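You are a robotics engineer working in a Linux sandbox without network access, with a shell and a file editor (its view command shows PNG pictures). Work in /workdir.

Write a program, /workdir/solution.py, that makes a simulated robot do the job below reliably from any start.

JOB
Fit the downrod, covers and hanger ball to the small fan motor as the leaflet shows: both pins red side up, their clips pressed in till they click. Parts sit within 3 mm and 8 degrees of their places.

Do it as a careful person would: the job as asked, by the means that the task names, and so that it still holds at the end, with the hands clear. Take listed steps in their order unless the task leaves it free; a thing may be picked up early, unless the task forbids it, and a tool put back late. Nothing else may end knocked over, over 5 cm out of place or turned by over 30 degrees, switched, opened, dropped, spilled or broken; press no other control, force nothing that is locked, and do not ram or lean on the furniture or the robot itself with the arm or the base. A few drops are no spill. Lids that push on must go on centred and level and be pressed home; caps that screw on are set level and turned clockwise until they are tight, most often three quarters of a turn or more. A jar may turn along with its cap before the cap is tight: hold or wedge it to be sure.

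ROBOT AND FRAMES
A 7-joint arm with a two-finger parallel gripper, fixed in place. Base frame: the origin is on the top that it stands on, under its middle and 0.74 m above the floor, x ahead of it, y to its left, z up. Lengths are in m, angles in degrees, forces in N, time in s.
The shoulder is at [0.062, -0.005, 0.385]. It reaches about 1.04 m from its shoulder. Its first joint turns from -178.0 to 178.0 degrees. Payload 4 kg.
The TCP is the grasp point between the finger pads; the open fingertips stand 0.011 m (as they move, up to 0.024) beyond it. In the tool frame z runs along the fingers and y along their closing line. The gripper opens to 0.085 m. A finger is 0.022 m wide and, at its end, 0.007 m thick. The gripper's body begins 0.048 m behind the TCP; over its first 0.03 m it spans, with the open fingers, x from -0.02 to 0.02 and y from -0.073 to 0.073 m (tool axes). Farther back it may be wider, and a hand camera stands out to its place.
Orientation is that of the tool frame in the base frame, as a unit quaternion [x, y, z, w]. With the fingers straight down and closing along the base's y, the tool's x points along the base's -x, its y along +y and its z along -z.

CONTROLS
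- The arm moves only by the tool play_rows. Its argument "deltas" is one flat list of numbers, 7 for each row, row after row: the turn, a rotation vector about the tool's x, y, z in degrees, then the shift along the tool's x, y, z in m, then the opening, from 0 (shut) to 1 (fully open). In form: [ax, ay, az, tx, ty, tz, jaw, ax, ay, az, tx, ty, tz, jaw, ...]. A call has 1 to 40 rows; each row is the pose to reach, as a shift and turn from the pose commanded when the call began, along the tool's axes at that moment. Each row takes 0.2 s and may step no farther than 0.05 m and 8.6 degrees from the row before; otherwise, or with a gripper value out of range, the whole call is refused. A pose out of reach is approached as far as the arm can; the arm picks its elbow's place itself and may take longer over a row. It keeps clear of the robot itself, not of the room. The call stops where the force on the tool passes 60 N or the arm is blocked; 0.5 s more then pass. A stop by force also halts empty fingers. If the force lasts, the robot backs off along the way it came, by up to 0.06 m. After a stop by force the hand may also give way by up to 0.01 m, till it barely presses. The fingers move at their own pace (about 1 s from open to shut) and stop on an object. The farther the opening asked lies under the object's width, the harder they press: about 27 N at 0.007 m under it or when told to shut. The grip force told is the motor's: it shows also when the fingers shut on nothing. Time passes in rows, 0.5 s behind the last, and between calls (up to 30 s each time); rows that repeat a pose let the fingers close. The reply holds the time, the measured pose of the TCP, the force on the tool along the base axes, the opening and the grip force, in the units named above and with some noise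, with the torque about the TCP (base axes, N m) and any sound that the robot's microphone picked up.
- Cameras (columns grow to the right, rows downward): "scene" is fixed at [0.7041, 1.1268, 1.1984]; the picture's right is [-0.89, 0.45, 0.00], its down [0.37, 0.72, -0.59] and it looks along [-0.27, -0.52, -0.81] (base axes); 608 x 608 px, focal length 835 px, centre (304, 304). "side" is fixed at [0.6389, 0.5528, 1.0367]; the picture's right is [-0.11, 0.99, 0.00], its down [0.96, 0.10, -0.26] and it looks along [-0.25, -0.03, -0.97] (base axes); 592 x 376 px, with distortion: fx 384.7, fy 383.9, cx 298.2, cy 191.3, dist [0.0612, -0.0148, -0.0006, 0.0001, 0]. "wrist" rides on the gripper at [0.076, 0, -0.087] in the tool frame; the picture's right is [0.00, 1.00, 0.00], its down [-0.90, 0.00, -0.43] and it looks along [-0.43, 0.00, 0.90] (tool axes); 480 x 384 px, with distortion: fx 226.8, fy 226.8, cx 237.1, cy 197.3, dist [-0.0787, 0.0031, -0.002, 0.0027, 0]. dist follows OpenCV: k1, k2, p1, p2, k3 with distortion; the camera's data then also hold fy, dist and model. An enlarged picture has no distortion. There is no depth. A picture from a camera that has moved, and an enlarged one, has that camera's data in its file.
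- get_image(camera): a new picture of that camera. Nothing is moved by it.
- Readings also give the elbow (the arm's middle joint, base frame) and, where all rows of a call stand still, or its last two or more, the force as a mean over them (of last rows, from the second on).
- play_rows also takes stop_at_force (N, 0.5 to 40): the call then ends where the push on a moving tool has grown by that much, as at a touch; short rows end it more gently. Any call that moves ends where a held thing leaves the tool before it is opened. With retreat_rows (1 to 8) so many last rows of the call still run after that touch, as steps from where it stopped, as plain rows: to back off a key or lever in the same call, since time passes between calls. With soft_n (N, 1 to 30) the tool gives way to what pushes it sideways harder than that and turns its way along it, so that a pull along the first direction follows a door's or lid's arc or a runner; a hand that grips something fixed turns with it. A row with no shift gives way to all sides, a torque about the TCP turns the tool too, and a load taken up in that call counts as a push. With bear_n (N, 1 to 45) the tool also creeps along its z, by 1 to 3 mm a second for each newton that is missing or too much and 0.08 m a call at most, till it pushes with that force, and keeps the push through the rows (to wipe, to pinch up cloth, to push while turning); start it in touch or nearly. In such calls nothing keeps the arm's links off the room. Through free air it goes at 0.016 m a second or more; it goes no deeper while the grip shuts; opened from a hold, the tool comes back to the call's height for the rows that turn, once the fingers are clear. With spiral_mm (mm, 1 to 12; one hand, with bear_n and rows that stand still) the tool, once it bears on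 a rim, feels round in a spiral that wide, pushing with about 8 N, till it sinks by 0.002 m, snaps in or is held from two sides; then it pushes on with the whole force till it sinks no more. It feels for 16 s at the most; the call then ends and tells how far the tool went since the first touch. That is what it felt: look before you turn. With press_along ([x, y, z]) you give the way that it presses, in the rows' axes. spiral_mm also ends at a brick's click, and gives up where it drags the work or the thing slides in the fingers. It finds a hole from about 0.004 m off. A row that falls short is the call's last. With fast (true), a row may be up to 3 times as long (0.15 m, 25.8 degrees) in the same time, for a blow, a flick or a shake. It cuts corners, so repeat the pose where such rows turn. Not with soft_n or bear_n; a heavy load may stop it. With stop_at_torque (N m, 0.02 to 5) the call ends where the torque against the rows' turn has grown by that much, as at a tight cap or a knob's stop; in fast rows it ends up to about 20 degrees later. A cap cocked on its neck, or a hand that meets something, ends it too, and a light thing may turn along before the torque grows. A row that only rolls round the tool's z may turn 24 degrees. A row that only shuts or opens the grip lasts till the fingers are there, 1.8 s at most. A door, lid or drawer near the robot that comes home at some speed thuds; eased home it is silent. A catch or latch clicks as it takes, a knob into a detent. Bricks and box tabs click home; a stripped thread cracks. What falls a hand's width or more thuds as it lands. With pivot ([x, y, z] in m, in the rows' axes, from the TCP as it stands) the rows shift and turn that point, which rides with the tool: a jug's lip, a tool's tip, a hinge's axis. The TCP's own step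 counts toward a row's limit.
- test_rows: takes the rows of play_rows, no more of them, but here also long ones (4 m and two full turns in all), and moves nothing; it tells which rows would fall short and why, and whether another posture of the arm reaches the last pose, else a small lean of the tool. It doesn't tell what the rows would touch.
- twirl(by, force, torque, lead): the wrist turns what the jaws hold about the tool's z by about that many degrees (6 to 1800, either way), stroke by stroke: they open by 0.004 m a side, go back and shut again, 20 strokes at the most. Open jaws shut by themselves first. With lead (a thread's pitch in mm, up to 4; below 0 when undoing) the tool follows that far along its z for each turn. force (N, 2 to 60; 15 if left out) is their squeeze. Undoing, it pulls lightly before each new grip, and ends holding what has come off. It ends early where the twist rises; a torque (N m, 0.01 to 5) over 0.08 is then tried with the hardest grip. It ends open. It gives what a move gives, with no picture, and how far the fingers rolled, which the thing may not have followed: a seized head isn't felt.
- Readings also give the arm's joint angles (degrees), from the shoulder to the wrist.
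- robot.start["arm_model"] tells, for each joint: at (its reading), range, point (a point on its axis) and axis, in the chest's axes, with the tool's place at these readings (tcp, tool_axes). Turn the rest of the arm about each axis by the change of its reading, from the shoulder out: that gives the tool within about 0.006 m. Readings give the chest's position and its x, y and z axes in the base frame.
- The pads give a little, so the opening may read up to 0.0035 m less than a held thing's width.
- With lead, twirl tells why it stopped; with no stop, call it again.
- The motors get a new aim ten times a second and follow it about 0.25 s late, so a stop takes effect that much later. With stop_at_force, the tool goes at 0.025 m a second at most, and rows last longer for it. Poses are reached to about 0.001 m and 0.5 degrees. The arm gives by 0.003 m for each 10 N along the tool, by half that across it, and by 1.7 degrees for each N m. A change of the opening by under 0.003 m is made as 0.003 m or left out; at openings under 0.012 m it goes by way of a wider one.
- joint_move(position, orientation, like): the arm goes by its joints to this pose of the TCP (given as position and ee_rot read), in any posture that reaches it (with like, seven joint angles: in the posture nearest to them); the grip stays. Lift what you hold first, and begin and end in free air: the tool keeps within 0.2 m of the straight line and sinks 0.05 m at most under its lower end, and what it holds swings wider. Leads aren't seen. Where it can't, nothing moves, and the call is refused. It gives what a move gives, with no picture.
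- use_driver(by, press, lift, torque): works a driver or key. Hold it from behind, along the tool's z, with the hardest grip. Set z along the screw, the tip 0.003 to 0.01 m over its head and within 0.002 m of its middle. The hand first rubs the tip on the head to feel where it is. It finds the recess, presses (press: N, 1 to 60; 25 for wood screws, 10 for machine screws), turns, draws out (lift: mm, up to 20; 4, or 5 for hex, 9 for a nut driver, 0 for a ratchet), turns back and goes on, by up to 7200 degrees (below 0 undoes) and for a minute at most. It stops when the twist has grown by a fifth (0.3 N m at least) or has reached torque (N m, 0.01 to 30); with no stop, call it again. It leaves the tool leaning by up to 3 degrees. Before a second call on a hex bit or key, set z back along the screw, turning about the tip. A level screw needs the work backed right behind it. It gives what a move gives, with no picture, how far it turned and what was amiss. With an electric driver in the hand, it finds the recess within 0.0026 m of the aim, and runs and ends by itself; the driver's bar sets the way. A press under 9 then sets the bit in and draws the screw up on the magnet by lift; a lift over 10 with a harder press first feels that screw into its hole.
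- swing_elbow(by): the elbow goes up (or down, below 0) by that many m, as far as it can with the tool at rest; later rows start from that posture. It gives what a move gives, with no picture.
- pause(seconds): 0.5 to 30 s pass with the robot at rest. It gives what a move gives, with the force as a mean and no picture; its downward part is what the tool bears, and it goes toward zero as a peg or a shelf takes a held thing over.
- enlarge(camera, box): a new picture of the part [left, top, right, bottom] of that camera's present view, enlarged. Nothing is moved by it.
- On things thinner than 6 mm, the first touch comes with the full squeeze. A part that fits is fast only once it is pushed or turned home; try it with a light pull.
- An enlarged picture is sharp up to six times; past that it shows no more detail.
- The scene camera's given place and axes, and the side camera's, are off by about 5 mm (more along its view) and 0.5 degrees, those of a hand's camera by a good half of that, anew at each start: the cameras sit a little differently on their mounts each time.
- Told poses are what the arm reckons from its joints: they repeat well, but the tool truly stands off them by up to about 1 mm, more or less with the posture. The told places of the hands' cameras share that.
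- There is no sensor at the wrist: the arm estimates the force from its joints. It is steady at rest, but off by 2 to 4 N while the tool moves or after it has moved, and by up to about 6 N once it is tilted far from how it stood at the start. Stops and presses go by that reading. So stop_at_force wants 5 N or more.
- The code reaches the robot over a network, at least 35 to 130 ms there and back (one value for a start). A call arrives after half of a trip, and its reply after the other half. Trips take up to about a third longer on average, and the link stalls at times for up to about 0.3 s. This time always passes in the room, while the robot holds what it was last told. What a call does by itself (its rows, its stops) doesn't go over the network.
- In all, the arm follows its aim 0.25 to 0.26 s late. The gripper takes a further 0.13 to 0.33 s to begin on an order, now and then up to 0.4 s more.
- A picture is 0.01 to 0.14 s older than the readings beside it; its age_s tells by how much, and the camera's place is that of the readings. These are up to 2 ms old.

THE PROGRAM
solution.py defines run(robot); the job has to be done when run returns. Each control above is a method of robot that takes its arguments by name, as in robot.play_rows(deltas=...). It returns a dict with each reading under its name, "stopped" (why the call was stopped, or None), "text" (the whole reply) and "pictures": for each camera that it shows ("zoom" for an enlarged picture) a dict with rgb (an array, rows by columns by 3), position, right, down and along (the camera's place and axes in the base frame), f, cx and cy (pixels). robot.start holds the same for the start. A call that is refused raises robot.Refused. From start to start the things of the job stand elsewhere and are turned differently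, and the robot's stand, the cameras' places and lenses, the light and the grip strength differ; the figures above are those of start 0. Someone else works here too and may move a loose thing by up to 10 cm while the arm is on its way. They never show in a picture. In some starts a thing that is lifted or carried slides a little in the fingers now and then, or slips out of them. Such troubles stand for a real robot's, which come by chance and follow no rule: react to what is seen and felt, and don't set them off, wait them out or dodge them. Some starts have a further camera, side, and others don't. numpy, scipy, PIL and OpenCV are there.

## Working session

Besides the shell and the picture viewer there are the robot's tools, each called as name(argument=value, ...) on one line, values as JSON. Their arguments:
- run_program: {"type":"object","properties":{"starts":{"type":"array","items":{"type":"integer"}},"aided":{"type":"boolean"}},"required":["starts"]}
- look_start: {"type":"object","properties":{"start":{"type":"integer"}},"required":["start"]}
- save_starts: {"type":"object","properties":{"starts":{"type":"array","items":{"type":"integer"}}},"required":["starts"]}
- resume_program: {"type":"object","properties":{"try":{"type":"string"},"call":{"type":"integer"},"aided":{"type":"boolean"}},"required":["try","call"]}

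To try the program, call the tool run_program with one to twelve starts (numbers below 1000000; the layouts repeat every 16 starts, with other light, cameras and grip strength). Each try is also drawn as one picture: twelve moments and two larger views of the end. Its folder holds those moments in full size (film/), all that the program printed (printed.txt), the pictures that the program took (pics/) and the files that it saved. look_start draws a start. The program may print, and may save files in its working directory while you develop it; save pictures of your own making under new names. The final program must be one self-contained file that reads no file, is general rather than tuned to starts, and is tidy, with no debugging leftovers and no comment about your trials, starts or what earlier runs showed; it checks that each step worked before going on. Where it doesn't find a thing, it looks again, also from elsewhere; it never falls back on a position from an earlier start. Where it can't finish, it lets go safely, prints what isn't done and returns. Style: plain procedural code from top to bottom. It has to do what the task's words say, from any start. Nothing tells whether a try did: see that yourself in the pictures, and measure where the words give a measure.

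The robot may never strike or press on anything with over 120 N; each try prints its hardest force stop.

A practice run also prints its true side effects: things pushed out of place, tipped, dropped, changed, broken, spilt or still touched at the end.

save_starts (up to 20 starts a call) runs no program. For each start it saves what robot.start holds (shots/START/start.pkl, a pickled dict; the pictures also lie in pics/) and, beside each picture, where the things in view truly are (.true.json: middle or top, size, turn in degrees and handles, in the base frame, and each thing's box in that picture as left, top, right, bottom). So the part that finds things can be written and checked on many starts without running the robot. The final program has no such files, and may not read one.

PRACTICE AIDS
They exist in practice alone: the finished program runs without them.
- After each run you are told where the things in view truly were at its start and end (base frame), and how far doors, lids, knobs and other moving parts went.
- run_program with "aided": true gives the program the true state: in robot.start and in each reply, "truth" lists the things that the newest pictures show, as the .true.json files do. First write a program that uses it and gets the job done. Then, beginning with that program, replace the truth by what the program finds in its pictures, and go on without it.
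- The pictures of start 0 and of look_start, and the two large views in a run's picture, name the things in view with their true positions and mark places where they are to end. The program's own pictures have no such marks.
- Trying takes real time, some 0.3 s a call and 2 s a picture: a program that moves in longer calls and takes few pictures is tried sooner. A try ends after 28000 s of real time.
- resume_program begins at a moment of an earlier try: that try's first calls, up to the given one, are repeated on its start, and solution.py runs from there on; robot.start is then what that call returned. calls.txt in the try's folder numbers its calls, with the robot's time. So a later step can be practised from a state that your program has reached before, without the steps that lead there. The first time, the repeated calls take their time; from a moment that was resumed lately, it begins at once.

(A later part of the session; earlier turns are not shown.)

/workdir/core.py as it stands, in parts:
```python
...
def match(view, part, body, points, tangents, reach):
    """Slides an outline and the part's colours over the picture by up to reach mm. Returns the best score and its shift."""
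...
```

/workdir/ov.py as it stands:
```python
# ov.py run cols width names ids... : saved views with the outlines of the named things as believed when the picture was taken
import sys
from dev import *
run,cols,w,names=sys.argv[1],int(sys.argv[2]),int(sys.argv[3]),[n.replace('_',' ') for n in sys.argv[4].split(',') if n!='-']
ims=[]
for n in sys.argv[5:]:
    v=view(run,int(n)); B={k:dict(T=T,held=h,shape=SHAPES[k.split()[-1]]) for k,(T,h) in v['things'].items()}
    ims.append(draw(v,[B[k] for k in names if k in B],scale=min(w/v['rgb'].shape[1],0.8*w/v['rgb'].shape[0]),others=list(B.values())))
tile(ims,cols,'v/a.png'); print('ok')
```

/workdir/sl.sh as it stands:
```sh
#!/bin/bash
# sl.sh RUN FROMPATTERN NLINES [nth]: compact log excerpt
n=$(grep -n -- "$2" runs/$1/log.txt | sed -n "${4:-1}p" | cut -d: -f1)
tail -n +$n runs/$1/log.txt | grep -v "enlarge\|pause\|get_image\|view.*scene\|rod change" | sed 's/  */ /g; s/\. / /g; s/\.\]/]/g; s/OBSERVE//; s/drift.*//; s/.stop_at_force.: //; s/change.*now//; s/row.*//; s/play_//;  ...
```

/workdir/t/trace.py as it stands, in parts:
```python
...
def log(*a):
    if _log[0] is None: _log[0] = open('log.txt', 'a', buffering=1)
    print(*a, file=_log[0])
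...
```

run_program(starts=[188,189,190,191,192,193,194,195,196,197,198,199], aided=true)

```text
start 188: the program ran to its end; ended at 859 s after 627 calls; force stops 0; side effects: none; picture: runs/026_start188/film.png
truly, at the start (base frame, m): short downrod middle [0.402, 0.143, 0.085], turned -110.0 degrees; cross pin middle [0.404, 0.088, 0.014], turned -35.0 degrees; coupling cover middle [0.269, 0.34, 0.053], turned 136.0 degrees; trim ring middle [0.33, 0.441, 0.012], turned 18.0 degrees; white canopy middle [0.658, 0.407, 0.035], turned 48.0 degrees; hanger ball middle [0.324, 0.079, 0.035], turned -165.0 degrees; cross pin middle [0.423, 0.448, 0.014], turned -139.0 degrees; spring clip middle [0.545, 0.536, 0.034], turned -135.0 degrees; spring clip middle [0.503, 0.494, 0.034], turned -135.0 degrees; downrod leaflet middle [0.653, 0.105, 0.133], turned -130.0 degrees; small fan motor middle [0.479, 0.312, 0.066], turned -135.0 degrees; green kit board middle [0.458, 0.334, 0.017], turned -135.0 degrees
truly, at the end (base frame, m): short downrod middle [0.48, 0.311, 0.167], turned -134.0 degrees; cross pin middle [0.479, 0.312, 0.107], turned -135.0 degrees; coupling cover middle [0.48, 0.311, 0.126], turned 45.0 degrees; trim ring middle [0.481, 0.311, 0.149], turned -44.0 degrees; white canopy middle [0.48, 0.31, 0.181], turned 46.0 degrees; hanger ball middle [0.481, 0.311, 0.22], turned -135.0 degrees; cross pin middle [0.48, 0.31, 0.227], turned -135.0 degrees; spring clip middle [0.497, 0.322, 0.237], turned -134.0 degrees; small fan motor middle [0.48, 0.312, 0.066], turned -135.0 degrees; green kit board middle [0.458, 0.334, 0.017], turned -135.0 degrees; downrod leaflet middle [0.653, 0.105, 0.133], turned -130.0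 degrees

start 189: the program ran to its end; ended at 936 s after 670 calls; force stops 0; side effects: none; picture: runs/026_start189/film.png
truly, at the start (base frame, m): short downrod middle [0.588, 0.352, 0.085], turned 70.0 degrees; cross pin middle [0.648, 0.09, 0.014], turned -49.0 degrees; coupling cover middle [0.813, 0.324, 0.053], turned 55.0 degrees; trim ring middle [0.566, 0.014, 0.014], turned 125.0 degrees; white canopy middle [0.344, 0.073, 0.035], turned -137.0 degrees; hanger ball middle [0.666, 0.416, 0.035], turned 15.0 degrees; cross pin middle [0.641, 0.319, 0.014], turned 101.0 degrees; small fan motor middle [0.51, 0.183, 0.066], turned 45.0 degrees; green kit board middle [0.532, 0.161, 0.017], turned 45.0 degrees; downrod leaflet middle [0.334, 0.41, 0.133], turned 47.0 degrees
truly, at the end (base frame, m): short downrod middle [0.51, 0.182, 0.167], turned 42.0 degrees; cross pin middle [0.51, 0.182, 0.227], turned 41.0 degrees; coupling cover middle [0.51, 0.181, 0.126], turned 39.0 degrees; trim ring middle [0.511, 0.182, 0.149], turned 138.0 degrees; white canopy middle [0.511, 0.182, 0.181], turned -19.0 degrees; hanger ball middle [0.51, 0.182, 0.22], turned 41.0 degrees; cross pin middle [0.51, 0.183, 0.107], turned 44.0 degrees; spring clip middle [0.493, 0.171, 0.237], turned 40.0 degrees; small fan motor middle [0.511, 0.182, 0.066], turned 45.0 degrees; green kit board middle [0.532, 0.161, 0.017], turned 45.0 degrees; downrod leaflet middle [0.334, 0.41, 0.133], turned 47.0 degrees

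start 190: the program ran to its end; ended at 923 s after 636 calls; force stops 0; side effects: none; picture: runs/026_start190/film.png
truly, at the start (base frame, m): short downrod middle [0.615, -0.217, 0.085], turned 25.0 degrees; cross pin middle [0.703, -0.476, 0.01], turned 137.0 degrees; coupling cover middle [0.737, -0.385, 0.053], turned -76.0 degrees; trim ring middle [0.234, -0.46, 0.014], turned -5.0 degrees; white canopy middle [0.234, -0.239, 0.035], turned 98.0 degrees; hanger ball middle [0.715, -0.227, 0.035], turned -30.0 degrees; cross pin middle [0.516, -0.415, 0.014], turned -2.0 degrees; spring clip middle [0.235, -0.394, 0.034], turned 0.0 degrees; spring clip middle [0.295, -0.394, 0.034], turned 0.0 degrees; small fan motor middle [0.44, -0.282, 0.066], turned 0.0 degrees; green kit board middle [0.44, -0.312, 0.017], turned 0.0 degrees; downrod leaflet middle [0.469, -0.011, 0.133], turned -3.0 degrees
truly, at the end (base frame, m): short downrod middle [0.44, -0.282, 0.167], turned -1.0 degrees; cross pin middle [0.44, -0.282, 0.227], turned -2.0 degrees; coupling cover middle [0.439, -0.282, 0.126], turned -62.0 degrees; trim ring middle [0.439, -0.281, 0.149], turned 58.0 degrees; white canopy middle [0.439, -0.281, 0.181], turned 45.0 degrees; hanger ball middle [0.44, -0.282, 0.22], turned -2.0 degrees; cross pin middle [0.44, -0.282, 0.107], turned 0.0 degrees; spring clip middle [0.42, -0.278, 0.237], turned -3.0 degrees; small fan motor middle [0.44, -0.282, 0.066], turned 0.0 degrees; green kit board middle [0.44, -0.312, 0.017], turned 0.0 degrees; downrod leaflet middle [0.469, -0.011, 0.133], turned -3.0 degrees
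Trying again: the canopy slipped out of the fingers.

start 191: the program ran to its end; ended at 1299 s after 888 calls; force stops 0; side effects: none; picture: runs/026_start191/film.png
truly, at the start (base frame, m): short downrod middle [0.217, 0.615, 0.085], turned 115.0 degrees; cross pin middle [0.479, 0.691, 0.01], turned 155.0 degrees; coupling cover middle [0.455, 0.435, 0.053], turned 102.0 degrees; trim ring middle [0.237, 0.222, 0.014], turned 110.0 degrees; white canopy middle [0.278, 0.088, 0.035], turned 89.0 degrees; hanger ball middle [0.227, 0.715, 0.035], turned 60.0 degrees; cross pin middle [0.39, 0.697, 0.014], turned 2.0 degrees; small fan motor middle [0.282, 0.44, 0.066], turned 90.0 degrees; green kit board middle [0.312, 0.44, 0.017], turned 90.0 degrees
truly, at the end (base frame, m): short downrod middle [0.284, 0.437, 0.167], turned 90.0 degrees; cross pin middle [0.286, 0.437, 0.227], turned 90.0 degrees; coupling cover middle [0.285, 0.437, 0.126], turned 111.0 degrees; trim ring middle [0.284, 0.437, 0.149], turned -129.0 degrees; white canopy middle [0.285, 0.437, 0.181], turned 13.0 degrees; hanger ball middle [0.285, 0.437, 0.22], turned 91.0 degrees; cross pin middle [0.282, 0.437, 0.107], turned 90.0 degrees; spring clip middle [0.283, 0.419, 0.239], turned 66.0 degrees; small fan motor middle [0.282, 0.437, 0.066], turned 90.0 degrees; green kit board middle [0.312, 0.439, 0.017], turned 90.0 degrees; downrod leaflet middle [0.02, 0.475, 0.133], turned 93.0 degrees
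Trying again: the upper pin slipped out of the fingers.
Trying again: the upper pin does not slide home.
Stopped: there is no way to take the upper clip. Not fitted: upper clip.

start 192: the program ran to its end; ended at 864 s after 642 calls; force stops 0; side effects: none; picture: runs/026_start192/film.png
truly, at the start (base frame, m): short downrod middle [0.217, 0.665, 0.085], turned 115.0 degrees; cross pin middle [0.151, 0.723, 0.012], turned -53.0 degrees; coupling cover middle [0.302, 0.675, 0.053], turned 2.0 degrees; trim ring middle [0.382, 0.227, 0.014], turned -148.0 degrees; white canopy middle [0.219, 0.284, 0.035], turned -157.0 degrees; hanger ball middle [0.227, 0.765, 0.035], turned 60.0 degrees; cross pin middle [0.487, 0.557, 0.01], turned 171.0 degrees; spring clip middle [0.394, 0.284, 0.034], turned 90.0 degrees; spring clip middle [0.394, 0.344, 0.034], turned 90.0 degrees; downrod leaflet middle [0.002, 0.454, 0.133], turned 88.0 degrees; small fan motor middle [0.282, 0.49, 0.066], turned 90.0 degrees
truly, at the end (base frame, m): short downrod middle [0.282, 0.49, 0.167], turned 91.0 degrees; cross pin middle [0.282, 0.49, 0.107], turned 90.0 degrees; coupling cover middle [0.281, 0.491, 0.126], turned 14.0 degrees; trim ring middle [0.281, 0.492, 0.149], turned 179.0 degrees; white canopy middle [0.282, 0.491, 0.181], turned -55.0 degrees; hanger ball middle [0.282, 0.49, 0.22], turned 90.0 degrees; cross pin middle [0.282, 0.491, 0.227], turned 90.0 degrees; spring clip middle [0.279, 0.471, 0.237], turned 89.0 degrees; small fan motor middle [0.282, 0.49, 0.066], turned 90.0 degrees; green kit board middle [0.312, 0.49, 0.017], turned 90.0 degrees; downrod leaflet middle [0.002, 0.454, 0.133], turned 88.0 degrees

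start 193: the program ran to its end; ended at 926 s after 688 calls; force stops 0; side effects: none; picture: runs/026_start193/film.png
truly, at the start (base frame, m): short downrod middle [0.615, -0.167, 0.085], turned 25.0 degrees; cross pin middle [0.452, -0.389, 0.014], turned 156.0 degrees; coupling cover middle [0.787, -0.363, 0.053], turned -99.0 degrees; trim ring middle [0.28, -0.405, 0.014], turned 96.0 degrees; white canopy middle [0.205, -0.197, 0.035], turned 0.0 degrees; hanger ball middle [0.715, -0.177, 0.035], turned -30.0 degrees; cross pin middle [0.732, -0.257, 0.014], turned 51.0 degrees; spring clip middle [0.295, -0.344, 0.034], turned 0.0 degrees; small fan motor middle [0.44, -0.232, 0.066], turned 0.0 degrees; downrod leaflet middle [0.454, 0.046, 0.133], turned 5.0 degrees; green kit board middle [0.44, -0.262, 0.017], turned 0.0 degrees
truly, at the end (base frame, m): short downrod middle [0.44, -0.232, 0.167], turned -1.0 degrees; cross pin middle [0.44, -0.232, 0.107], turned 0.0 degrees; coupling cover middle [0.439, -0.232, 0.126], turned -38.0 degrees; trim ring middle [0.439, -0.232, 0.149], turned -115.0 degrees; white canopy middle [0.439, -0.232, 0.181], turned 132.0 degrees; hanger ball middle [0.44, -0.232, 0.22], turned -1.0 degrees; cross pin middle [0.44, -0.232, 0.227], turned -1.0 degrees; spring clip middle [0.42, -0.228, 0.237], turned -2.0 degrees; small fan motor middle [0.44, -0.232, 0.066], turned 0.0 degrees; green kit board middle [0.44, -0.262, 0.017], turned 0.0 degrees; downrod leaflet middle [0.454, 0.046, 0.133], turned 5.0 degrees

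start 194: the program ran to its end; ended at 814 s after 578 calls; force stops 0; side effects: none; picture: runs/026_start194/film.png
truly, at the start (base frame, m): short downrod middle [0.385, -0.183, 0.085], turned -155.0 degrees; cross pin middle [0.222, -0.157, 0.014], turned -80.0 degrees; coupling cover middle [0.367, 0.004, 0.053], turned -107.0 degrees; trim ring middle [0.884, 0.056, 0.014], turned 13.0 degrees; white canopy middle [0.782, -0.199, 0.035], turned -85.0 degrees; hanger ball middle [0.285, -0.173, 0.035], turned 150.0 degrees; cross pin middle [0.629, 0.037, 0.014], turned -99.0 degrees; downrod leaflet middle [0.59, -0.391, 0.133], turned 178.0 degrees; small fan motor middle [0.56, -0.118, 0.066], turned 180.0 degrees
truly, at the end (base frame, m): short downrod middle [0.56, -0.118, 0.167], turned -178.0 degrees; cross pin middle [0.56, -0.118, 0.107], turned -179.0 degrees; coupling cover middle [0.561, -0.118, 0.126], turned 163.0 degrees; trim ring middle [0.562, -0.119, 0.149], turned -2.0 degrees; white canopy middle [0.561, -0.118, 0.181], turned -86.0 degrees; hanger ball middle [0.561, -0.118, 0.22], turned -178.0 degrees; cross pin middle [0.56, -0.118, 0.227], turned -178.0 degrees; spring clip middle [0.58, -0.12, 0.237], turned -178.0 degrees; small fan motor middle [0.56, -0.118, 0.066], turned -180.0 degrees; green kit board middle [0.56, -0.088, 0.017], turned -180.0 degrees; downrod leaflet middle [0.59, -0.391, 0.133], turned 178.0 degrees

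start 195: the program ran to its end; ended at 944 s after 663 calls; force stops 0; side effects: none; picture: runs/026_start195/film.png
truly, at the start (base frame, m): short downrod middle [0.553, 0.317, 0.085], turned 70.0 degrees; cross pin middle [0.66, 0.051, 0.005], turned 47.0 degrees; coupling cover middle [0.785, 0.234, 0.053], turned -162.0 degrees; trim ring middle [0.538, -0.064, 0.013], turned 180.0 degrees; white canopy middle [0.306, -0.032, 0.035], turned -25.0 degrees; hanger ball middle [0.631, 0.381, 0.035], turned 15.0 degrees; cross pin middle [0.68, 0.349, 0.014], turned 36.0 degrees; spring clip middle [0.41, -0.076, 0.034], turned 45.0 degrees; spring clip middle [0.452, -0.034, 0.034], turned 45.0 degrees; small fan motor middle [0.475, 0.147, 0.066], turned 45.0 degrees; green kit board middle [0.496, 0.126, 0.017], turned 45.0 degrees; downrod leaflet middle [0.264, 0.308, 0.133], turned 42.0 degrees
truly, at the end (base frame, m): short downrod middle [0.476, 0.147, 0.167], turned 46.0 degrees; cross pin middle [0.476, 0.147, 0.227], turned 46.0 degrees; coupling cover middle [0.476, 0.147, 0.126], turned -102.0 degrees; trim ring middle [0.477, 0.147, 0.149], turned 164.0 degrees; white canopy middle [0.476, 0.147, 0.181], turned 126.0 degrees; hanger ball middle [0.476, 0.147, 0.22], turned 46.0 degrees; cross pin middle [0.476, 0.147, 0.107], turned 45.0 degrees; spring clip middle [0.459, 0.135, 0.237], turned 45.0 degrees; small fan motor middle [0.475, 0.147, 0.066], turned 45.0 degrees; green kit board middle [0.496, 0.126, 0.017], turned 45.0 degrees; downrod leaflet middle [0.264, 0.308, 0.133], turned 42.0 degrees

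start 196: the program ran to its end; ended at 811 s after 598 calls; force stops 0; side effects: none; picture: runs/026_start196/film.png
truly, at the start (base frame, m): short downrod middle [0.588, 0.352, 0.085], turned 70.0 degrees; cross pin middle [0.663, 0.5, 0.014], turned -45.0 degrees; coupling cover middle [0.776, 0.198, 0.053], turned -172.0 degrees; trim ring middle [0.542, -0.068, 0.012], turned -85.0 degrees; white canopy middle [0.332, -0.086, 0.035], turned 135.0 degrees; hanger ball middle [0.666, 0.416, 0.035], turned 15.0 degrees; cross pin middle [0.704, 0.112, 0.013], turned 158.0 degrees; downrod leaflet middle [0.305, 0.38, 0.133], turned 49.0 degrees; small fan motor middle [0.511, 0.182, 0.066], turned 45.0 degrees
truly, at the end (base frame, m): short downrod middle [0.511, 0.183, 0.167], turned 44.0 degrees; cross pin middle [0.512, 0.183, 0.227], turned 44.0 degrees; coupling cover middle [0.512, 0.183, 0.126], turned -174.0 degrees; trim ring middle [0.512, 0.182, 0.149], turned -71.0 degrees; white canopy middle [0.512, 0.182, 0.181], turned -71.0 degrees; hanger ball middle [0.511, 0.182, 0.22], turned 43.0 degrees; cross pin middle [0.511, 0.182, 0.107], turned 45.0 degrees; spring clip middle [0.494, 0.172, 0.237], turned 45.0 degrees; small fan motor middle [0.511, 0.182, 0.066], turned 45.0 degrees; green kit board middle [0.532, 0.161, 0.017], turned 45.0 degrees; downrod leaflet middle [0.305, 0.38, 0.133], turned 49.0 degrees

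start 197: the program ran to its end; ended at 1006 s after 709 calls; force stops 0; side effects: none; picture: runs/026_start197/film.png
truly, at the start (base frame, m): short downrod middle [0.588, 0.282, 0.085], turned 70.0 degrees; cross pin middle [0.589, 0.347, 0.014], turned 33.0 degrees; coupling cover middle [0.824, 0.292, 0.053], turned 8.0 degrees; trim ring middle [0.232, -0.176, 0.005], turned 54.0 degrees; white canopy middle [0.303, -0.006, 0.035], turned -169.0 degrees; hanger ball middle [0.666, 0.345, 0.035], turned 15.0 degrees; cross pin middle [0.765, 0.092, 0.011], turned 10.0 degrees; spring clip middle [0.445, -0.112, 0.034], turned 45.0 degrees; spring clip middle [0.487, -0.069, 0.034], turned 45.0 degrees
truly, at the end (base frame, m): short downrod middle [0.51, 0.111, 0.167], turned 45.0 degrees; cross pin middle [0.511, 0.112, 0.107], turned 45.0 degrees; coupling cover middle [0.51, 0.11, 0.126], turned -22.0 degrees; trim ring middle [0.51, 0.11, 0.149], turned -125.0 degrees; white canopy middle [0.51, 0.11, 0.181], turned -48.0 degrees; hanger ball middle [0.51, 0.111, 0.22], turned 45.0 degrees; cross pin middle [0.511, 0.112, 0.227], turned 45.0 degrees; spring clip middle [0.494, 0.099, 0.237], turned 45.0 degrees; small fan motor middle [0.511, 0.112, 0.066], turned 45.0 degrees; green kit board middle [0.532, 0.091, 0.017], turned 45.0 degrees; downrod leaflet middle [0.333, 0.325, 0.133], turned 49.0 degrees

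start 198: the program ran to its end; ended at 975 s after 685 calls; force stops 0; side effects: none; picture: runs/026_start198/film.png
truly, at the start (base frame, m): short downrod middle [0.588, 0.281, 0.085], turned 70.0 degrees; cross pin middle [0.624, 0.254, 0.014], turned 51.0 degrees; coupling cover middle [0.783, 0.294, 0.053], turned 81.0 degrees; trim ring middle [0.487, -0.166, 0.014], turned -86.0 degrees; white canopy middle [0.34, -0.049, 0.035], turned 3.0 degrees; hanger ball middle [0.666, 0.345, 0.035], turned 15.0 degrees; cross pin middle [0.615, 0.017, 0.014], turned -162.0 degrees; small fan motor middle [0.511, 0.112, 0.066], turned 45.0 degrees; green kit board middle [0.532, 0.091, 0.017], turned 45.0 degrees; downrod leaflet middle [0.323, 0.327, 0.133], turned 53.0 degrees
truly, at the end (base frame, m): short downrod middle [0.51, 0.111, 0.167], turned 43.0 degrees; cross pin middle [0.51, 0.111, 0.107], turned 45.0 degrees; coupling cover middle [0.509, 0.11, 0.126], turned 51.0 degrees; trim ring middle [0.51, 0.109, 0.149], turned 18.0 degrees; white canopy middle [0.508, 0.111, 0.181], turned 138.0 degrees; hanger ball middle [0.509, 0.11, 0.22], turned 44.0 degrees; cross pin middle [0.51, 0.11, 0.227], turned 44.0 degrees; spring clip middle [0.493, 0.099, 0.237], turned 44.0 degrees; small fan motor middle [0.51, 0.111, 0.066], turned 45.0 degrees; green kit board middle [0.532, 0.09, 0.017], turned 45.0 degrees; downrod leaflet middle [0.323, 0.327, 0.133], turned 53.0 degrees

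start 199: the program ran to its end; ended at 383 s after 296 calls; force stops 0; side effects: none; picture: runs/026_start199/film.png
truly, at the start (base frame, m): short downrod middle [0.217, 0.615, 0.085], turned 115.0 degrees; cross pin middle [0.278, 0.588, 0.014], turned -106.0 degrees; coupling cover middle [0.47, 0.771, 0.051], turned 128.0 degrees; trim ring middle [0.481, 0.341, 0.012], turned -15.0 degrees; white canopy middle [0.318, 0.097, 0.035], turned -140.0 degrees; hanger ball middle [0.227, 0.715, 0.035], turned 60.0 degrees; cross pin middle [0.369, 0.649, 0.014], turned -32.0 degrees; downrod leaflet middle [0.006, 0.464, 0.133], turned 85.0 degrees; small fan motor middle [0.282, 0.44, 0.066], turned 90.0 degrees
truly, at the end (base frame, m): short downrod middle [0.283, 0.44, 0.167], turned 90.0 degrees; cross pin middle [0.282, 0.44, 0.107], turned 90.0 degrees; coupling cover middle [0.47, 0.771, 0.051], turned 128.0 degrees; trim ring middle [0.482, 0.341, 0.012], turned -14.0 degrees; white canopy middle [0.318, 0.097, 0.035], turned -140.0 degrees; hanger ball middle [0.227, 0.715, 0.035], turned 60.0 degrees; cross pin middle [0.369, 0.649, 0.014], turned -32.0 degrees; small fan motor middle [0.282, 0.44, 0.066], turned 90.0 degrees; green kit board middle [0.312, 0.44, 0.017], turned 90.0 degrees; downrod leaflet middle [0.006, 0.464, 0.133], turned 85.0 degrees
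Stopped: there is no way to take the lower clip. Not fitted: lower clip, cover, ring, canopy, ball, upper pin, upper clip.
```

```bash
cd /workdir; python3 -m t.lowroll $(cd runs; ls -d 026_*) | cut -c1-260; ./sl.sh 026_start199 "DONE lower pin" 90
```

```text
026_start188 v61[>> bring_in lower pin]:0 v116[>> press_down lower clip 10.]:2 v118[>> let_go lower clip]:7 v250[>> let_go upper pin]:5 v278[>> press_down upper clip 9.7]:7
026_start189 v53[>> bring_in lower pin]:1 v112[>> find_hole lower clip]:9 v114[>> let_go lower clip]:1 v242[>> slide_home upper pin]:6 v246[>> slide_home upper pin]:8 v250[>> slide_home upper pin]:14 v262[>> let_go upper pin]:16 v289[>> let_go upper clip]:18
026_start190 v55[>> bring_in lower pin]:1
026_start191 v61[>> bring_in lower pin]:1 v116[>> press_down lower clip 9.3]:4 v118[>> press_down lower clip 9.3]:1 v319[>> slide_home upper pin]:5 v323[>> let_go upper pin]:7 v362[>> let_go upper clip]:2
026_start192 v53[>> bring_in lower pin]:0 v77[>> let_go lower pin]:2 v118[>> press_down lower clip 10.]:4 v120[>> let_go lower clip]:0 v216[>> slide_home ball]:7 v240[>> slide_home upper pin]:9 v242[>> slide_home upper pin]:7 v254[>> slide_home upper pin]:9 v2
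026_start193 v69[>> bring_in lower pin]:1
026_start194 v53[>> bring_in lower pin]:1
026_start195 v61[>> bring_in lower pin]:2 v118[>> find_hole lower clip]:5 v120[>> find_hole lower clip]:1 v124[>> press_down lower clip 9.4]:4 v126[>> press_down lower clip 9.4]:1 v287[>> press_down upper clip 9.6]:3
026_start196 v51[>> bring_in lower pin]:0 v106[>> press_down lower clip 9.8]:4 v108[>> press_down lower clip 9.8]:1 v224[>> slide_home upper pin]:3 v232[>> slide_home upper pin]:7 v240[>> let_go upper pin]:9
026_start197 v61[>> bring_in lower pin]:1 v116[>> press_down lower clip 9.5]:3 v120[>> let_go lower clip]:1
026_start198 v63[>> bring_in lower pin]:1 v128[>> let_go lower clip]:4 v186[>> slide_home canopy]:6 v234[>> slide_home upper pin]:3 v238[>> slide_home upper pin]:6 v242[>> slide_home upper pin]:0 v309[>> let_go upper clip]:3
026_start199 v61[>> bring_in lower pin]:1 v116[>> let_go lower clip]:12 v122[>> roll_upright lower pin]:10 v124[>> roll_upright lower pin]:1
DONE lower pin [-0.3 0.8 1.7] [15.9 -0.1 106.2] [-0.9 -0.9 1]
==== checkpoint lower pin call 195
PLAN lower clip cpu 5 ('[-0 24.8 49] [90 32 180]', 'w 1 cost 21', 'direct short 0 roll 0')
>> pick lower clip
 #196  t 253.9 [68.5 1.4 310] [0.4 24.1 178.8] F [1.9 0.1 0.3] w 24.4 
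 #197 joint t 259.9 [-185.9 -112.1 309.1] [179.8 25 179.8] F [-0.3 -1.9 -1.6] w 24.4 [34 16 17 114 -39 49 -83]
 #198  t 262.2 [-186.1 -111.6 109] [179.9 25 180] F [-0.6 -1.3 -0.4] w 24.4 
 v95 ok ['lower clip'] [] 0.96 [[0.97, 0.78], [0.95, 0.78]]  lower clip  [-145.7 -115.3 13.5] [0.2 2 -0.5] 
 #202  t 264.8 [-185.9 -111.3 109] [179.9 25 180] F [-0.8 -0.9 -0.2] w 13.2 
 #203  t 266.6 [-185.6 -111.5 190.5] [180 24.8 180] F [-0.4 -0.9 -0.4] w 13.2 
 #204 joint t 274.0 [-142.5 -90.1 189.8] [91.6 32.5 -177.6] F [1.2 -0.3 0.6] w 13.2 [69 32 6 126 74 28 48]
 #205  t 275.4 [-142.7 -90.5 107.1] [91.6 32.5 -177.6] F [2.9 -0.3 -0] w 13.2 
 v97 ok ['lower clip'] [] 0.97 [[0.98, 0.79], [0.96, 0.78]]  lower clip  [-145.6 -114.8 13.5] [0.6 2 -0.2] 
 #209  {8} t 279.6 [-145.5 -89.8 77.1] [89.8 32.5 -179.9] F [2 -0.4 0.8] w 13.2 
 v99 ok ['lower clip'] [] 0.91 [[0.89, 0.78], [0.94, 0.78]]  lower clip  [-145.8 -114.5 13.4] [0.8 2 -0.2] 
 #213  {8} t 283.7 [-145.9 -90 62.1] [89.8 32.2 179.8] F [1.7 -1.6 -0.2] w 13.2 
 #214  t 285.1 [-145.6 -88.8 61.9] [90.2 32.1 179.8] F [1.1 -1.3 -0.2] w 1.2 
>> lift lower clip
 #215  {9} t 286.8 [-145.7 -89.4 76.6] [90.1 32.1 179.8] F [1.6 -0.4 -0.6] w 1.2 
 #216  t 289.0 [-145.3 -88.9 107] [90.2 32.2 179.8] F [0.9 -0.3 0.2] w 1.2 
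 v101 ok ['lower clip'] [] 0.94 [[0.91, 0.31], [0.97, 0.87]]  lower clip  [-145.5 -114.6 58.1] [0.1 0.1 -0.4] 
>> bring_in lower clip
shows [-30 0 44] True
STATIONS lower clip [[-30.0, 0.0, 44.0], [0.0, 0.0, 24.0]]
 #220  t 292.8 [-145.2 -90 220.7] [90.1 32.2 179.8] F [1.2 -1.2 0.1] w 1.2 
 #221 joint t 294.4 [-50.6 25.4 219.9] [90.1 31.9 179.7] F [1.8 -0.4 -0.2] w 1.2 [83 31 -3 116 53 44 52]
 #222  t 295.4 [-50.5 25.4 189] [90.1 31.9 179.7] F [1.4 0 0.3] w 1.2 
 v104 ok ['motor'] [] 0.85 [[0.78, 0.84], [0.92, 0.71]]  motor  [-0.5 0.4 -0] [1.2 -0 0] 
 v106 ok ['lower clip', 'lower pin', 'rod'] ['motor'] 0.97 [[0.96, 0.28], [0.98, 0.88]]  lower clip  [-50.4 -0.3 140.4] [0.4 -0.5 -0.2] misfit [44 29.3 1]
 lower pin  [15.5 0.5 106.3] [0.5 -0.2 -0.3] misfit [-0.1 0.7 0.8]
 #228  {8} t 300.5 [-21.3 25.6 169.5] [91 31.6 -180] F [0.9 -1.3 0.1] w 1.2 
 v108 ok ['lower clip', 'lower pin', 'rod'] ['motor'] 0.91 [[0.95, 0.28], [0.73, 0.08]]  lower clip  [-20.9 0.2 120.6] [1.5 -0.2 0.2] misfit [24 0.3 0.3]
 lower pin  [15.5 0.3 106.4] [0.5 -0.1 -1.1] misfit [-0 0.7 1.3]
 #232  {8} t 303.3 [-21.6 25.6 166.1] [91.3 31.4 -179.4] F [0.8 -0.9 0.3] w 1.2 
 v110 ok ['lower clip', 'lower pin', 'rod'] ['motor'] 0.94 [[0.96, 0.28], [0.88, 0.09]]  lower clip  [-21 -0 117.2] [1.2 -0 0.3] misfit [20.5 0.1 0.3]
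 lower pin  [15.6 0.3 106.5] [0.4 -0 -1.3] misfit [0 0.7 1.6]
 #236  {8} t 305.8 [-20.9 25.8 163.2] [91.4 31.9 -179.1] F [0.7 -0.1 -0] w 1.2 
 v112 ok ['lower clip', 'lower pin', 'rod'] ['motor'] 0.96 [[0.96, 0.28], [0.0, 0.0]]  lower clip  [-21 0 114.4] [1.6 1.1 -0.2] misfit [17.7 0.2 1.2]
 lower pin  [15.6 0.3 106.5] [0.2 -0 -1.4] misfit [0.1 0.7 1.7]
 #240  {8} t 308.2 [-21.5 25.8 161.1] [90.6 31.7 179.5] F [0.8 -0.4 -0.2] w 1.2 
>> click_home lower clip
>> find_hole lower clip
 #241  {6} t 311.4 [-21.8 25.7 151] [90.6 31.7 179.5] F [0.7 -1 0.6] w 1.2 
 v114 ok ['lower clip', 'lower pin', 'rod'] ['motor'] 0.90 [[0.92, 0.22], [0.84, 0.08]]  lower clip  [-20.5 0.2 102.1] [1.4 -0.7 -0] misfit [5.4 0.5 0.7]
 lower pin  [15.6 0.3 106.5] [0.1 -0 -1.6] misfit [0 0.7 2]
>> press_down lower clip 9.850709092169836 32
 #245  t 314.3 [-22.6 26 149.6] [90.7 31.7 179.5] F [1 -1 0.4] w 1.2 
 #246  t 315.2 [-22.5 26.1 148.7] [90.6 31.7 179.5] F [0.7 -0.7 0.5] w 1.2 
 #247  t 316.2 [-21.8 25.8 147.5] [90.1 31.7 179.4] F [0.9 -1 0.5] w 1.2 
 #248  t 317.1 [-22.1 26 146.4] [90.1 31.7 179.4] F [0.9 -1 0.7] w 1.2 
 #249  t 318.1 [-22.6 26 146.2] [90.1 31.8 179.4] F [1 -0.9 3] w 1.2 
 #250  t 319.0 [-22.1 26.5 145.7] [90.1 31.9 179.4] F [1 -0.4 4.5] w 1.2 
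 #251  t 319.9 [-21.4 26.6 145.1] [90.1 31.9 179.3] F [0.8 1.1 6.3] w 1.2 
 #252  t 321.1 [-22.8 26.3 144.3] [90.2 31.9 179.3] F [0.9 1.7 7] w 1.2 
 #253  t 322.1 [-22 25.8 143.1] [90.2 31.9 179.3] F [0.5 1.5 6.7] w 1.2 
 #254  t 323.0 [-22.1 26.6 142.3] [90.2 31.9 179.3] F [0.8 1.8 7.4] w 1.2 
 #255  t 323.9 [-21.3 26.8 141.5] [90.2 31.9 179.3] F [0.5 3.6 10.2] w 1.2 
 #256  t 325.1 [-22.1 26.7 141.4] [90.3 31.9 179.2] F [0.9 5.3 11.9] w 1.2 
 #257  t 326.0 [-21.8 26.6 141.1] [90.3 31.9 179.1] F [0.6 5.2 12.5] w 1.2 
 #258  t 327.7 [-22 25.5 140.9] [90.1 31.7 179.4] F [1.1 -0.2 -0] w 1.2 
 #259  t 328.5 [-22 25.5 140.8] [90.1 31.7 179.4] F [1.2 -0.2 -0] w 1.2 
>> let_go lower clip
 #260  t 330.0 [-22.1 26.1 140.2] [90.4 31.8 179.4] F [1 -0.3 0.1] w 5.2 
 #261  t 332.4 [-23.1 65.5 171.8] [90.3 31.8 179.2] F [2.1 0.2 0.1] w 5.2 
 v116LIKELIEST lower clip of 7 q 0.80 colour 1.00 [-20.9 -0.2 100.7] [2.4 0.6 1.6] cpu 1
 ok ['lower clip', 'lower pin', 'rod'] ['motor'] 0.84 [[0.86, 0.94], [0.76, 0.11]]  lower clip  [-21.1 -0.1 101.3] [2.4 0.6 1] misfit [4.6 0.6 1.7]
 lower pin  [15.5 0.7 106.5] [0.3 -0.1 -11.5] misfit [-0 0.5 11.5]
PLAN lower pin cpu 3 ('[20.9 0 20.1] [0 25 180]', 'w 12 cost 6', 'direct short 0 roll 0')
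```

```bash
cd /workdir && grep -n "TROUBLE\|DONE\|PLAN\|>> " runs/026_start191/log.txt | sed 's/  */ /g' | cut -c1-170 | sed -n '/DONE ball/,$p'
```

```text
963:DONE ball [-0. 1.3 0.3] [ -0. 0.1 194.6] [0.2 0. 0.1]
965:PLAN upper pin cpu 2 None
966:PLAN upper pin cpu 10 ('[ 5.5 6.6 28.3] [-90. -25. 180.]', 'w 11 cost 34', 'place [ -64.3 -137.3 16.5] [10. -6.6 -0. ]')
967:>> pick upper pin
988:>> lift upper pin
998:>> lay_down upper pin
1001:TROUBLE the upper pin slipped out of the fingers
1002:>> recover upper pin
1004:>> search
1018:PLAN upper pin cpu 0 None
1019:PLAN upper pin cpu 10 ('[11.5 21.7 -0. ] [ 0. 0. 90.]', 'w 14 cost -12', 'place [ -80.5 -155.9 15.3] [-91.8 -4.8 90. ]')
1020:>> pick upper pin
1040:>> lift upper pin
1050:>> lay_down upper pin
1069:>> let_go upper pin
1080:PLAN upper pin cpu 0 None
1081:PLAN upper pin cpu 3 ('[ 5.5 21.2 19.8] [ 90. 45. 180.]', 'w 11 cost 24', 'place [ -95.6 -137.2 16.5] [170. -6.6 0. ]')
1082:>> pick upper pin
1103:>> lift upper pin
1113:>> lay_down upper pin
1129:>> let_go upper pin
1140:PLAN upper pin cpu 4 ('[11.5 0. 21.7] [ 0. 0. 180.]', 'w 12 cost -12', 'direct short 0 roll 0')
1141:>> pick upper pin
1161:>> lift upper pin
1171:>> bring_in upper pin
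1217:>> slide_home upper pin
1571:TROUBLE the upper pin does not slide home
1572:>> recover upper pin
1573:>> let_go upper pin
1585:PLAN upper pin cpu 4 ('[11.5 0. 21.7] [ 0. 0. 180.]', 'w 12 cost -12', 'direct short 0 roll 0')
1586:>> pick upper pin
1609:>> roll_upright upper pin
1619:>> slide_home upper pin
1652:>> let_go upper pin
1664:DONE upper pin [0.3 0.5 2.4] [ 9.9 -1.7 225.8] [-4.3 -1.3 2.6]
1666:PLAN upper clip cpu 7 ('[ 0. 5. 58.5] [-90. 0. 180.]', 'w 1 cost 5', 'direct short 0 roll 0')
1667:>> pick upper clip
1696:>> lift upper clip
1706:>> bring_in upper clip
1758:>> click_home upper clip
1759:>> find_hole upper clip
1770:>> press_down upper clip 10.402698917643278 32
1789:>> let_go upper clip
1802:PLAN upper pin cpu 5 ('[19.1 0. 20.8] [ 0. 10. 180.]', 'w 12 cost 28', 'direct short 0 roll 0')
1803:>> pick upper pin
1827:>> roll_upright upper pin
1857:>> slide_home upper pin
1874:>> let_go upper pin
1886:DONE upper pin [0.9 0.5 0.7] [ 12.5 -3.6 226.4] [0.2 0.1 1.3]
1888:PLAN upper clip cpu 9 ('[ 0. 12. 58.5] [-90. 0. 180.]', 'w 1 cost 19', 'direct short 0 roll 0')
1889:>> pick upper clip
1913:PLAN upper clip cpu 5 None
1914:TROUBLE there is no way to take the upper clip
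```

```bash
cd /workdir; cat > t/press2.py <<'E'
import re,sys,pickle,numpy as np
for run in sys.argv[1:]:
    L=open(f'runs/{run}/log.txt').read().split('\n')
    for i,l in enumerate(L):
        m=re.match(r'>> press_down (\w+) clip ([\d.]+) 32',l)
        if not m: continue
        def parse(l):
            v=re.findall(r'\[([^\]]*)\]',l); return [np.array(x.split(),float) for x in v[:3]]
        j=i
        while ' play_' not in L[j]: j-=1
        p0,_,F0=parse(L[j]); short=float(m[2])-4.5; out=[]; snap=False
        k=i+1
        while ' play_' in L[k]:
            p,e,F=parse(L[k]); d=F-F0
            if np.linalg.norm(d)>1.5 or 'snap' in L[k]: out.append('%.1f:%.0f/%.0f'%(short-(p0[2]-p[2]),d[2],d[1])+('*' if 'snap' in L[k] else ''))
            if 'snap' in L[k]: snap=True; break
            k+=1
        print(run[-3:],m[1][0],'lean %2.0f'%abs(e[1]),'OK ' if snap else 'NO ',' '.join(out))
E
python3 -m t.press2 $(cd runs; ls -d 026_* 019_*)
```

```text
188 l lean 32 OK  2.2:1/-2 1.8:2/-2 1.2:4/-3 1.2:5/-2 1.0:6/-1 -0.2:6/-2*
188 u lean  0 OK  1.4:-0/-1 0.1:2/0 -0.1:4/0 -0.8:6/-0*
189 l lean 25 NO  2.2:1/0 -0.1:4/0 -0.9:5/2 -1.3:5/3 -2.0:8/4 -3.3:9/5 -4.4:8/4 -4.3:3/2 -4.3:3/2
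189 u lean  2 OK  3.4:0/1 2.1:-1/1 1.3:-1/2 0.5:1/2 0.4:3/1 0.3:5/1 0.1:6/1 -0.2:8/1 -1.1:10/1*
190 l lean 34 OK  3.9:-0/-1 2.6:1/-1 1.5:-0/-0 0.5:1/-1 0.2:4/1 -0.2:6/0 -0.6:6/0 -1.3:7/0*
190 u lean  1 OK  1.9:-2/-0 1.2:-2/0 0.2:2/-0 0.2:5/0 -0.6:5/0*
191 l lean 32 OK  3.1:-1/-1 1.7:-1/-2 0.7:2/-1 0.2:5/-2 -0.0:5/1 -0.2:7/1 -1.4:9/3 -2.2:10/4 -2.4:10/4 -2.9:11/4 -3.3:12/4 -4.3:11/3*
191 u lean  1 NO  4.6:1/2 3.5:0/2 2.4:-1/1 1.5:-1/1 1.0:1/1 1.0:3/1 1.0:5/1 0.9:7/1 0.6:8/2 -0.2:11/4 -1.4:11/3 -2.3:12/6 -3.3:12/5 -3.6:14/5 -3.9:16/3 -3.9:16/2 -3.5:1/2 -3.5:1/2
192 l lean 32 OK  1.1:1/1 0.5:2/0 0.4:4/3 0.1:6/3 -0.3:7/3 -1.2:7/2 -1.7:7/3 -2.2:8/3 -3.3:9/4*
192 u lean  0 OK  0.3:2/1 0.1:3/0 0.1:5/1 -1.1:7/-1*
193 l lean 33 OK  0.7:1/1 0.5:4/2 0.1:4/3 -1.0:6/3*
193 u lean  2 OK  1.7:-1/1 -0.5:-0/-2 -1.4:2/-2 -1.6:4/-2 -2.5:4/-0*
194 l lean 33 OK  1.2:2/0 1.0:4/0 0.8:6/1 0.5:7/2 -0.9:6/4*
194 u lean  1 OK  2.6:2/-0 0.9:2/0 0.8:4/0 0.7:6/-0 0.6:8/1 0.5:9/1 -0.3:8/1*
195 l lean 25 OK  2.7:-1/-1 1.5:-0/-1 0.7:2/0 0.4:2/-1 0.2:5/-0 0.0:8/2 -0.5:10/2 -2.3:10/4 -3.2:12/5 -3.6:12/6 -4.6:13/6*
195 u lean  0 OK  -0.1:3/0 -0.5:5/-0 -0.5:6/1 -0.7:8/0 -0.9:10/0 -3.2:7/0*
196 l lean 32 OK  2.3:0/-2 0.6:2/-1 0.4:4/-0 0.2:6/0 -0.5:7/0 -1.0:9/2 -1.0:11/3 -1.4:13/4 -2.3:14/5 -3.2:16/7*
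196 u lean  0 OK  1.1:2/-0 1.0:4/-0 0.9:6/0 -0.2:7/0*
197 l lean 32 OK  0.7:2/0 0.2:5/0 -0.1:7/1 -0.2:10/2 -0.6:11/3 -1.3:11/3 -2.8:13/4*
197 u lean  1 OK  1.1:0/-1 -0.1:2/-1 -0.6:2/-0 -0.7:4/-1 -0.8:8/-1 -0.8:10/-2 -1.7:10/-1*
198 l lean 32 OK  2.0:-0/-1 0.4:2/1 0.2:5/0 0.2:7/1 -0.0:10/2 -0.8:11/4*
198 u lean  1 OK  2.5:-1/1 1.9:0/1 1.2:1/1 0.7:4/2 0.6:4/1 -0.4:6/2*
199 l lean 32 NO  0.6:2/0 0.1:4/1 -0.5:6/2 -1.3:6/3 -2.5:6/2 -3.3:7/3 -4.1:10/5 -4.2:11/6 -4.5:12/6
```

```bash
cd /workdir && rm -f v/a.png && python3 ov.py 026_start199 4 400 "-" 106 107 114 115 116 117 124 125 && ./sl.sh 026_start191 ">> click_home upper clip" 42
```

```text
ok
>> click_home upper clip
>> find_hole upper clip
 #815  {6} t 1188.1 [-26.4 7.1 279.4] [-94.7 -0.8 -179.1] F [0.3 -0.6 -0.1] w 1.4 
 v360 ok ['upper clip', 'upper pin', 'ball'] [] 0.95 [[0.98, 0.4], [0.92, 0.27]]  upper clip  [-26.3 2.1 221.5] [-3.9 -0.7 0.5] misfit [5.9 0.7 0.4]
 upper pin  [10.4 -1.1 225.8] [-4 -0.6 -0.8] misfit [-0 0.6 1]
 ball  [-5.2 -0.1 194.2] [-3.7 -0.7 0.2] misfit [-0.3 0.9 1.5]
>> press_down upper clip 10.402698917643278 32
 #819  t 1191.1 [-26.2 6 278.1] [-94.7 -0.8 -179.1] F [-1.2 1.4 0.5] w 1.4 
 #820  t 1192.2 [-26 6.3 277] [-94.7 -0.8 -179.1] F [-1.6 1.9 0.1] w 1.4 
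 #821  t 1193.2 [-25.8 6.8 275.9] [-94.7 -0.8 -179.1] F [-1.1 0.6 -0.7] w 1.4 
 #822  t 1194.5 [-26.9 6.2 275] [-94.7 -0.8 -179.1] F [-0.5 0.3 -1.3] w 1.4 
 #823  t 1195.6 [-26.5 6 274.5] [-94.7 -0.8 -179.1] F [-0.9 0.6 0.8] w 1.4 
 #824  t 1196.6 [-26.2 5.8 274.5] [-94.7 -0.8 -179.1] F [-1.7 0.3 2.8] w 1.4 
 #825  t 1197.7 [-25.4 6.3 274.5] [-94.7 -0.9 -178.9] F [-2.8 0.6 5.2] w 1.4 
 #826  t 1198.9 [-25.7 6.1 274.4] [-94.7 -0.9 -178.9] F [-2.8 0.4 7] w 1.4 
 #827  t 1199.9 [-27 6.1 274.1] [-94.8 -1 -178.8] F [-2.7 1 8.1] w 1.7 
 #828  t 1201.2 [-25.9 6 273.3] [-94.8 -1 -178.8] F [-1.6 3.5 10.7] w 1.7 
 #829  t 1202.2 [-26.4 7.4 272.1] [-94.8 -1 -178.8] F [-1.2 2.5 10.6] w 1.7 
 #830  t 1203.5 [-26.3 6.6 271.2] [-94.8 -0.9 -178.8] F [-0.3 5.1 11.4] w 1.4 
 #831  t 1204.5 [-25.8 6.2 270.2] [-94.7 -0.9 -178.9] F [-1.6 4.2 12] w 1.7 
 #832  t 1205.6 [-26 5.8 269.9] [-94.8 -1 -178.8] F [-1.6 4.2 13.8] w 1.4 
 #833  t 1206.6 [-26.7 5.9 269.6] [-94.8 -1.1 -178.6] F [-1 2.3 15.7] w 1.4 
 #834  t 1207.6 [-25.9 6 269.6] [-94.9 -1.2 -178.6] F [-1.3 1.2 16.3] w 1.4 
 #835  t 1209.5 [-26.2 6.2 270] [-94.7 -0.8 -179.2] F [1.3 1 1.2] w 1.4 
 #836  t 1210.3 [-26.2 6.3 270] [-94.7 -0.8 -179.2] F [1.2 1.1 1.3] w 1.4 
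>> let_go upper clip
 #837  t 1211.8 [-26.1 6.8 270.1] [-94.7 -0.8 -179.1] F [0.6 0.9 2.2] w 4.8 
 #838  t 1214.2 [-26.2 7.1 318.9] [-94.7 -0.8 -179.1] F [-0.6 0.1 -0.4] w 4.8 
 v362LIKELIEST upper clip of 7 q 0.93 colour 1.00 [-22.6 -1.6 213.7] [0.4 -2.9 -16.2] cpu 1
 ok ['upper clip', 'upper pin', 'ball'] [] 0.93 [[0.96, 0.89], [0.89, 0.45]]  upper clip  [-23.9 -1.2 215.4] [-0.1 -2.4 -20.1] misfit [1.2 1.1 22.7]
 upper pin  [11.7 -1.7 225.3] [-1.1 -2.1 -22] misfit [0.2 0.9 24.6]
 ball  [-4.8 -0.9 194.3] [0.6 0.6 2.3] misfit [-0.2 0.8 4.2]
PLAN upper pin cpu 5 ('[19.1 0 20.8] [0 10 180]', 'w 12 cost 28', 'direct short 0 roll 0')
>> pick upper pin
 #842  t 1225.0 [-26.3 7.1 318.4] [-94.7 -0.8 -179.2] F [-0.6 0 -0.5] w 21.1 
 #843 joint t 1229.2 [30.5 22.9 286.8] [-4.8 7.1 157.7] F [0.7 0.3 -1.2] w 20.7 [81 36 1 83 24 68 -4]
 v364 ok ['upper pin', 'ball', 'rod'] [] 0.88 [[0.86, 0.65], [0.9, 0.65]] 
```

View /workdir/v/a.png

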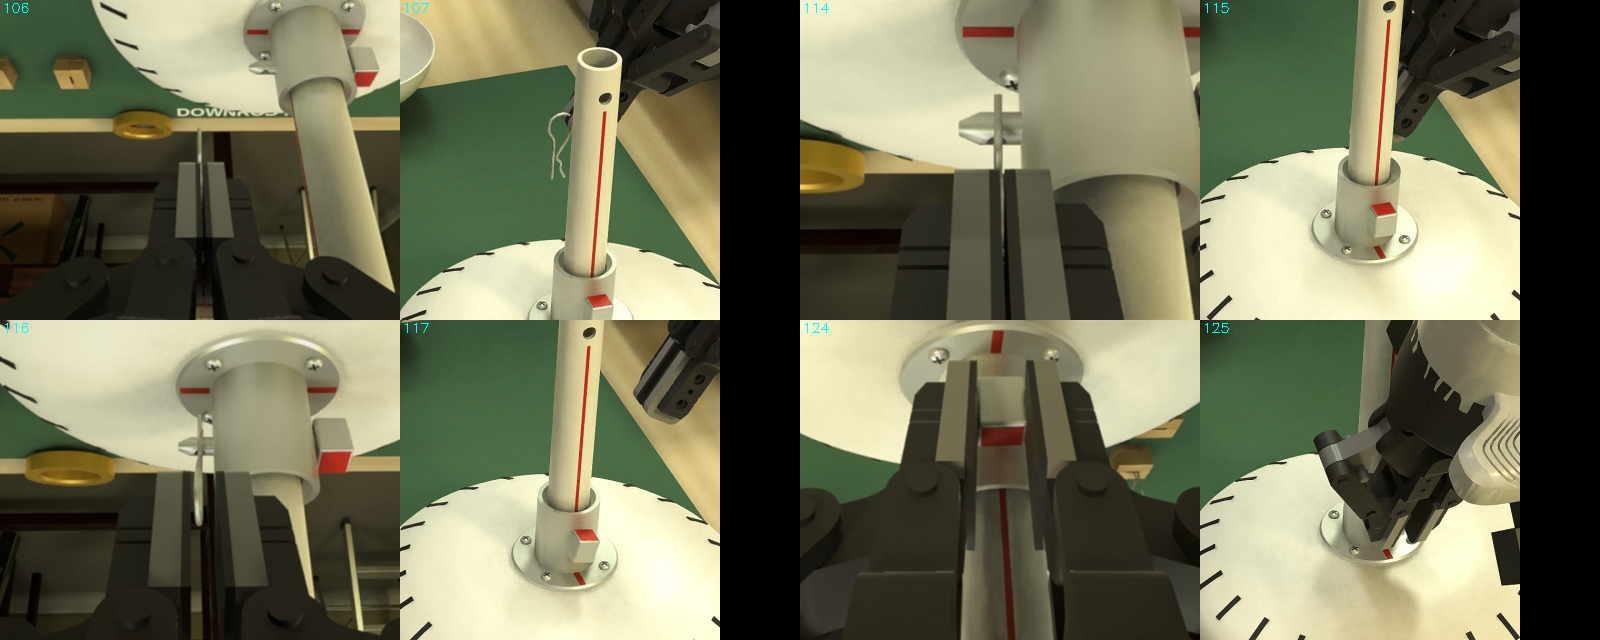

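```bash
cd /workdir && ./sl.sh 026_start189 ">> press_down lower clip" 24; grep -c snap runs/026_start189/log.txt
```

```text
>> press_down lower clip 10.918401796181172 32
 #226  t 278.4 [-20.1 25.4 153.2] [89.9 25.3 -179.9] F [1.1 0.1 1.1] w 1.3 
 #227  t 279.5 [-20.8 26.2 151.2] [89.9 25.3 -179.9] F [1.3 0.1 2.3] w 1.3 
 #228  t 280.5 [-21.1 26.3 150] [89.9 25.3 -179.9] F [2.1 0.3 2.6] w 1.3 
 #229  t 281.5 [-20.1 26.1 149.2] [89.9 25.3 -179.9] F [0.1 0.8 1] w 1.3 
 #230  t 282.5 [-19.9 26.1 148.3] [89.9 25.3 -179.9] F [0.1 0.1 1.5] w 1.3 
 #231  t 283.4 [-20.7 26.5 147.9] [90 25.4 -180] F [0.9 -0.7 2.6] w 1.3 
 #232  t 284.4 [-20.5 25.9 147.7] [89.9 25.4 -180] F [0.1 0.1 5.3] w 1.3 
 #233  t 285.4 [-19.8 27.1 146.9] [89.8 25.4 179.9] F [-0.8 1.8 6.3] w 1.3 
 #234  t 286.6 [-20.1 26.7 146.5] [90 25.3 180] F [-0.5 3.3 6.5] w 1.3 
 #235  t 287.7 [-20.5 26.4 145.8] [89.8 25.3 179.8] F [-0.2 4.1 9.2] w 1.3 
 #236  t 288.7 [-20.3 25.6 144.5] [89.8 25.3 179.8] F [-0.7 4.6 10] w 1.3 
 #237  t 289.7 [-20.4 26.2 143.4] [89.8 25.3 179.8] F [0.1 4.2 9.4] w 1.3 
 #238  t 290.8 [-20.1 26.3 143.5] [89.8 25.3 179.9] F [-0.4 2 4.3] w 1.3 
 #239  t 291.6 [-20.1 26.3 143.5] [89.8 25.3 179.9] F [-0.4 1.9 4.2] w 1.3 
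>> let_go lower clip
 #240  t 292.9 [-20.4 25.4 142.1] [89.8 25.3 179.9] F [-1.2 -0.2 2] w 5.9 
 #241  t 295.3 [-20.2 60.2 179] [89.8 25.4 179.9] F [1.3 -0.8 0.7] w 5.9 
 v114LIKELIEST lower clip of 7 q 0.81 colour 1.00 [-19.9 -0.2 98.2] [-0 -1.1 0.3] cpu 1
 ok ['lower clip', 'lower pin', 'rod'] ['motor'] 0.81 [[0.81, 0.94], [0.0, 0.0]]  lower clip  [-19.9 0.1 98] [-0.3 -1.1 -0.1] misfit [1.4 0.6 1.5]
 lower pin  [16.2 0.2 106.2] [-0.3 0.3 -0.2] misfit [0.4 0.8 1.1]
 #245  t 301.2 [-20.4 59.9 280.5] [89.7 25.3 179.9] F [0.3 1.2 1.6] w 5.9 
2
```

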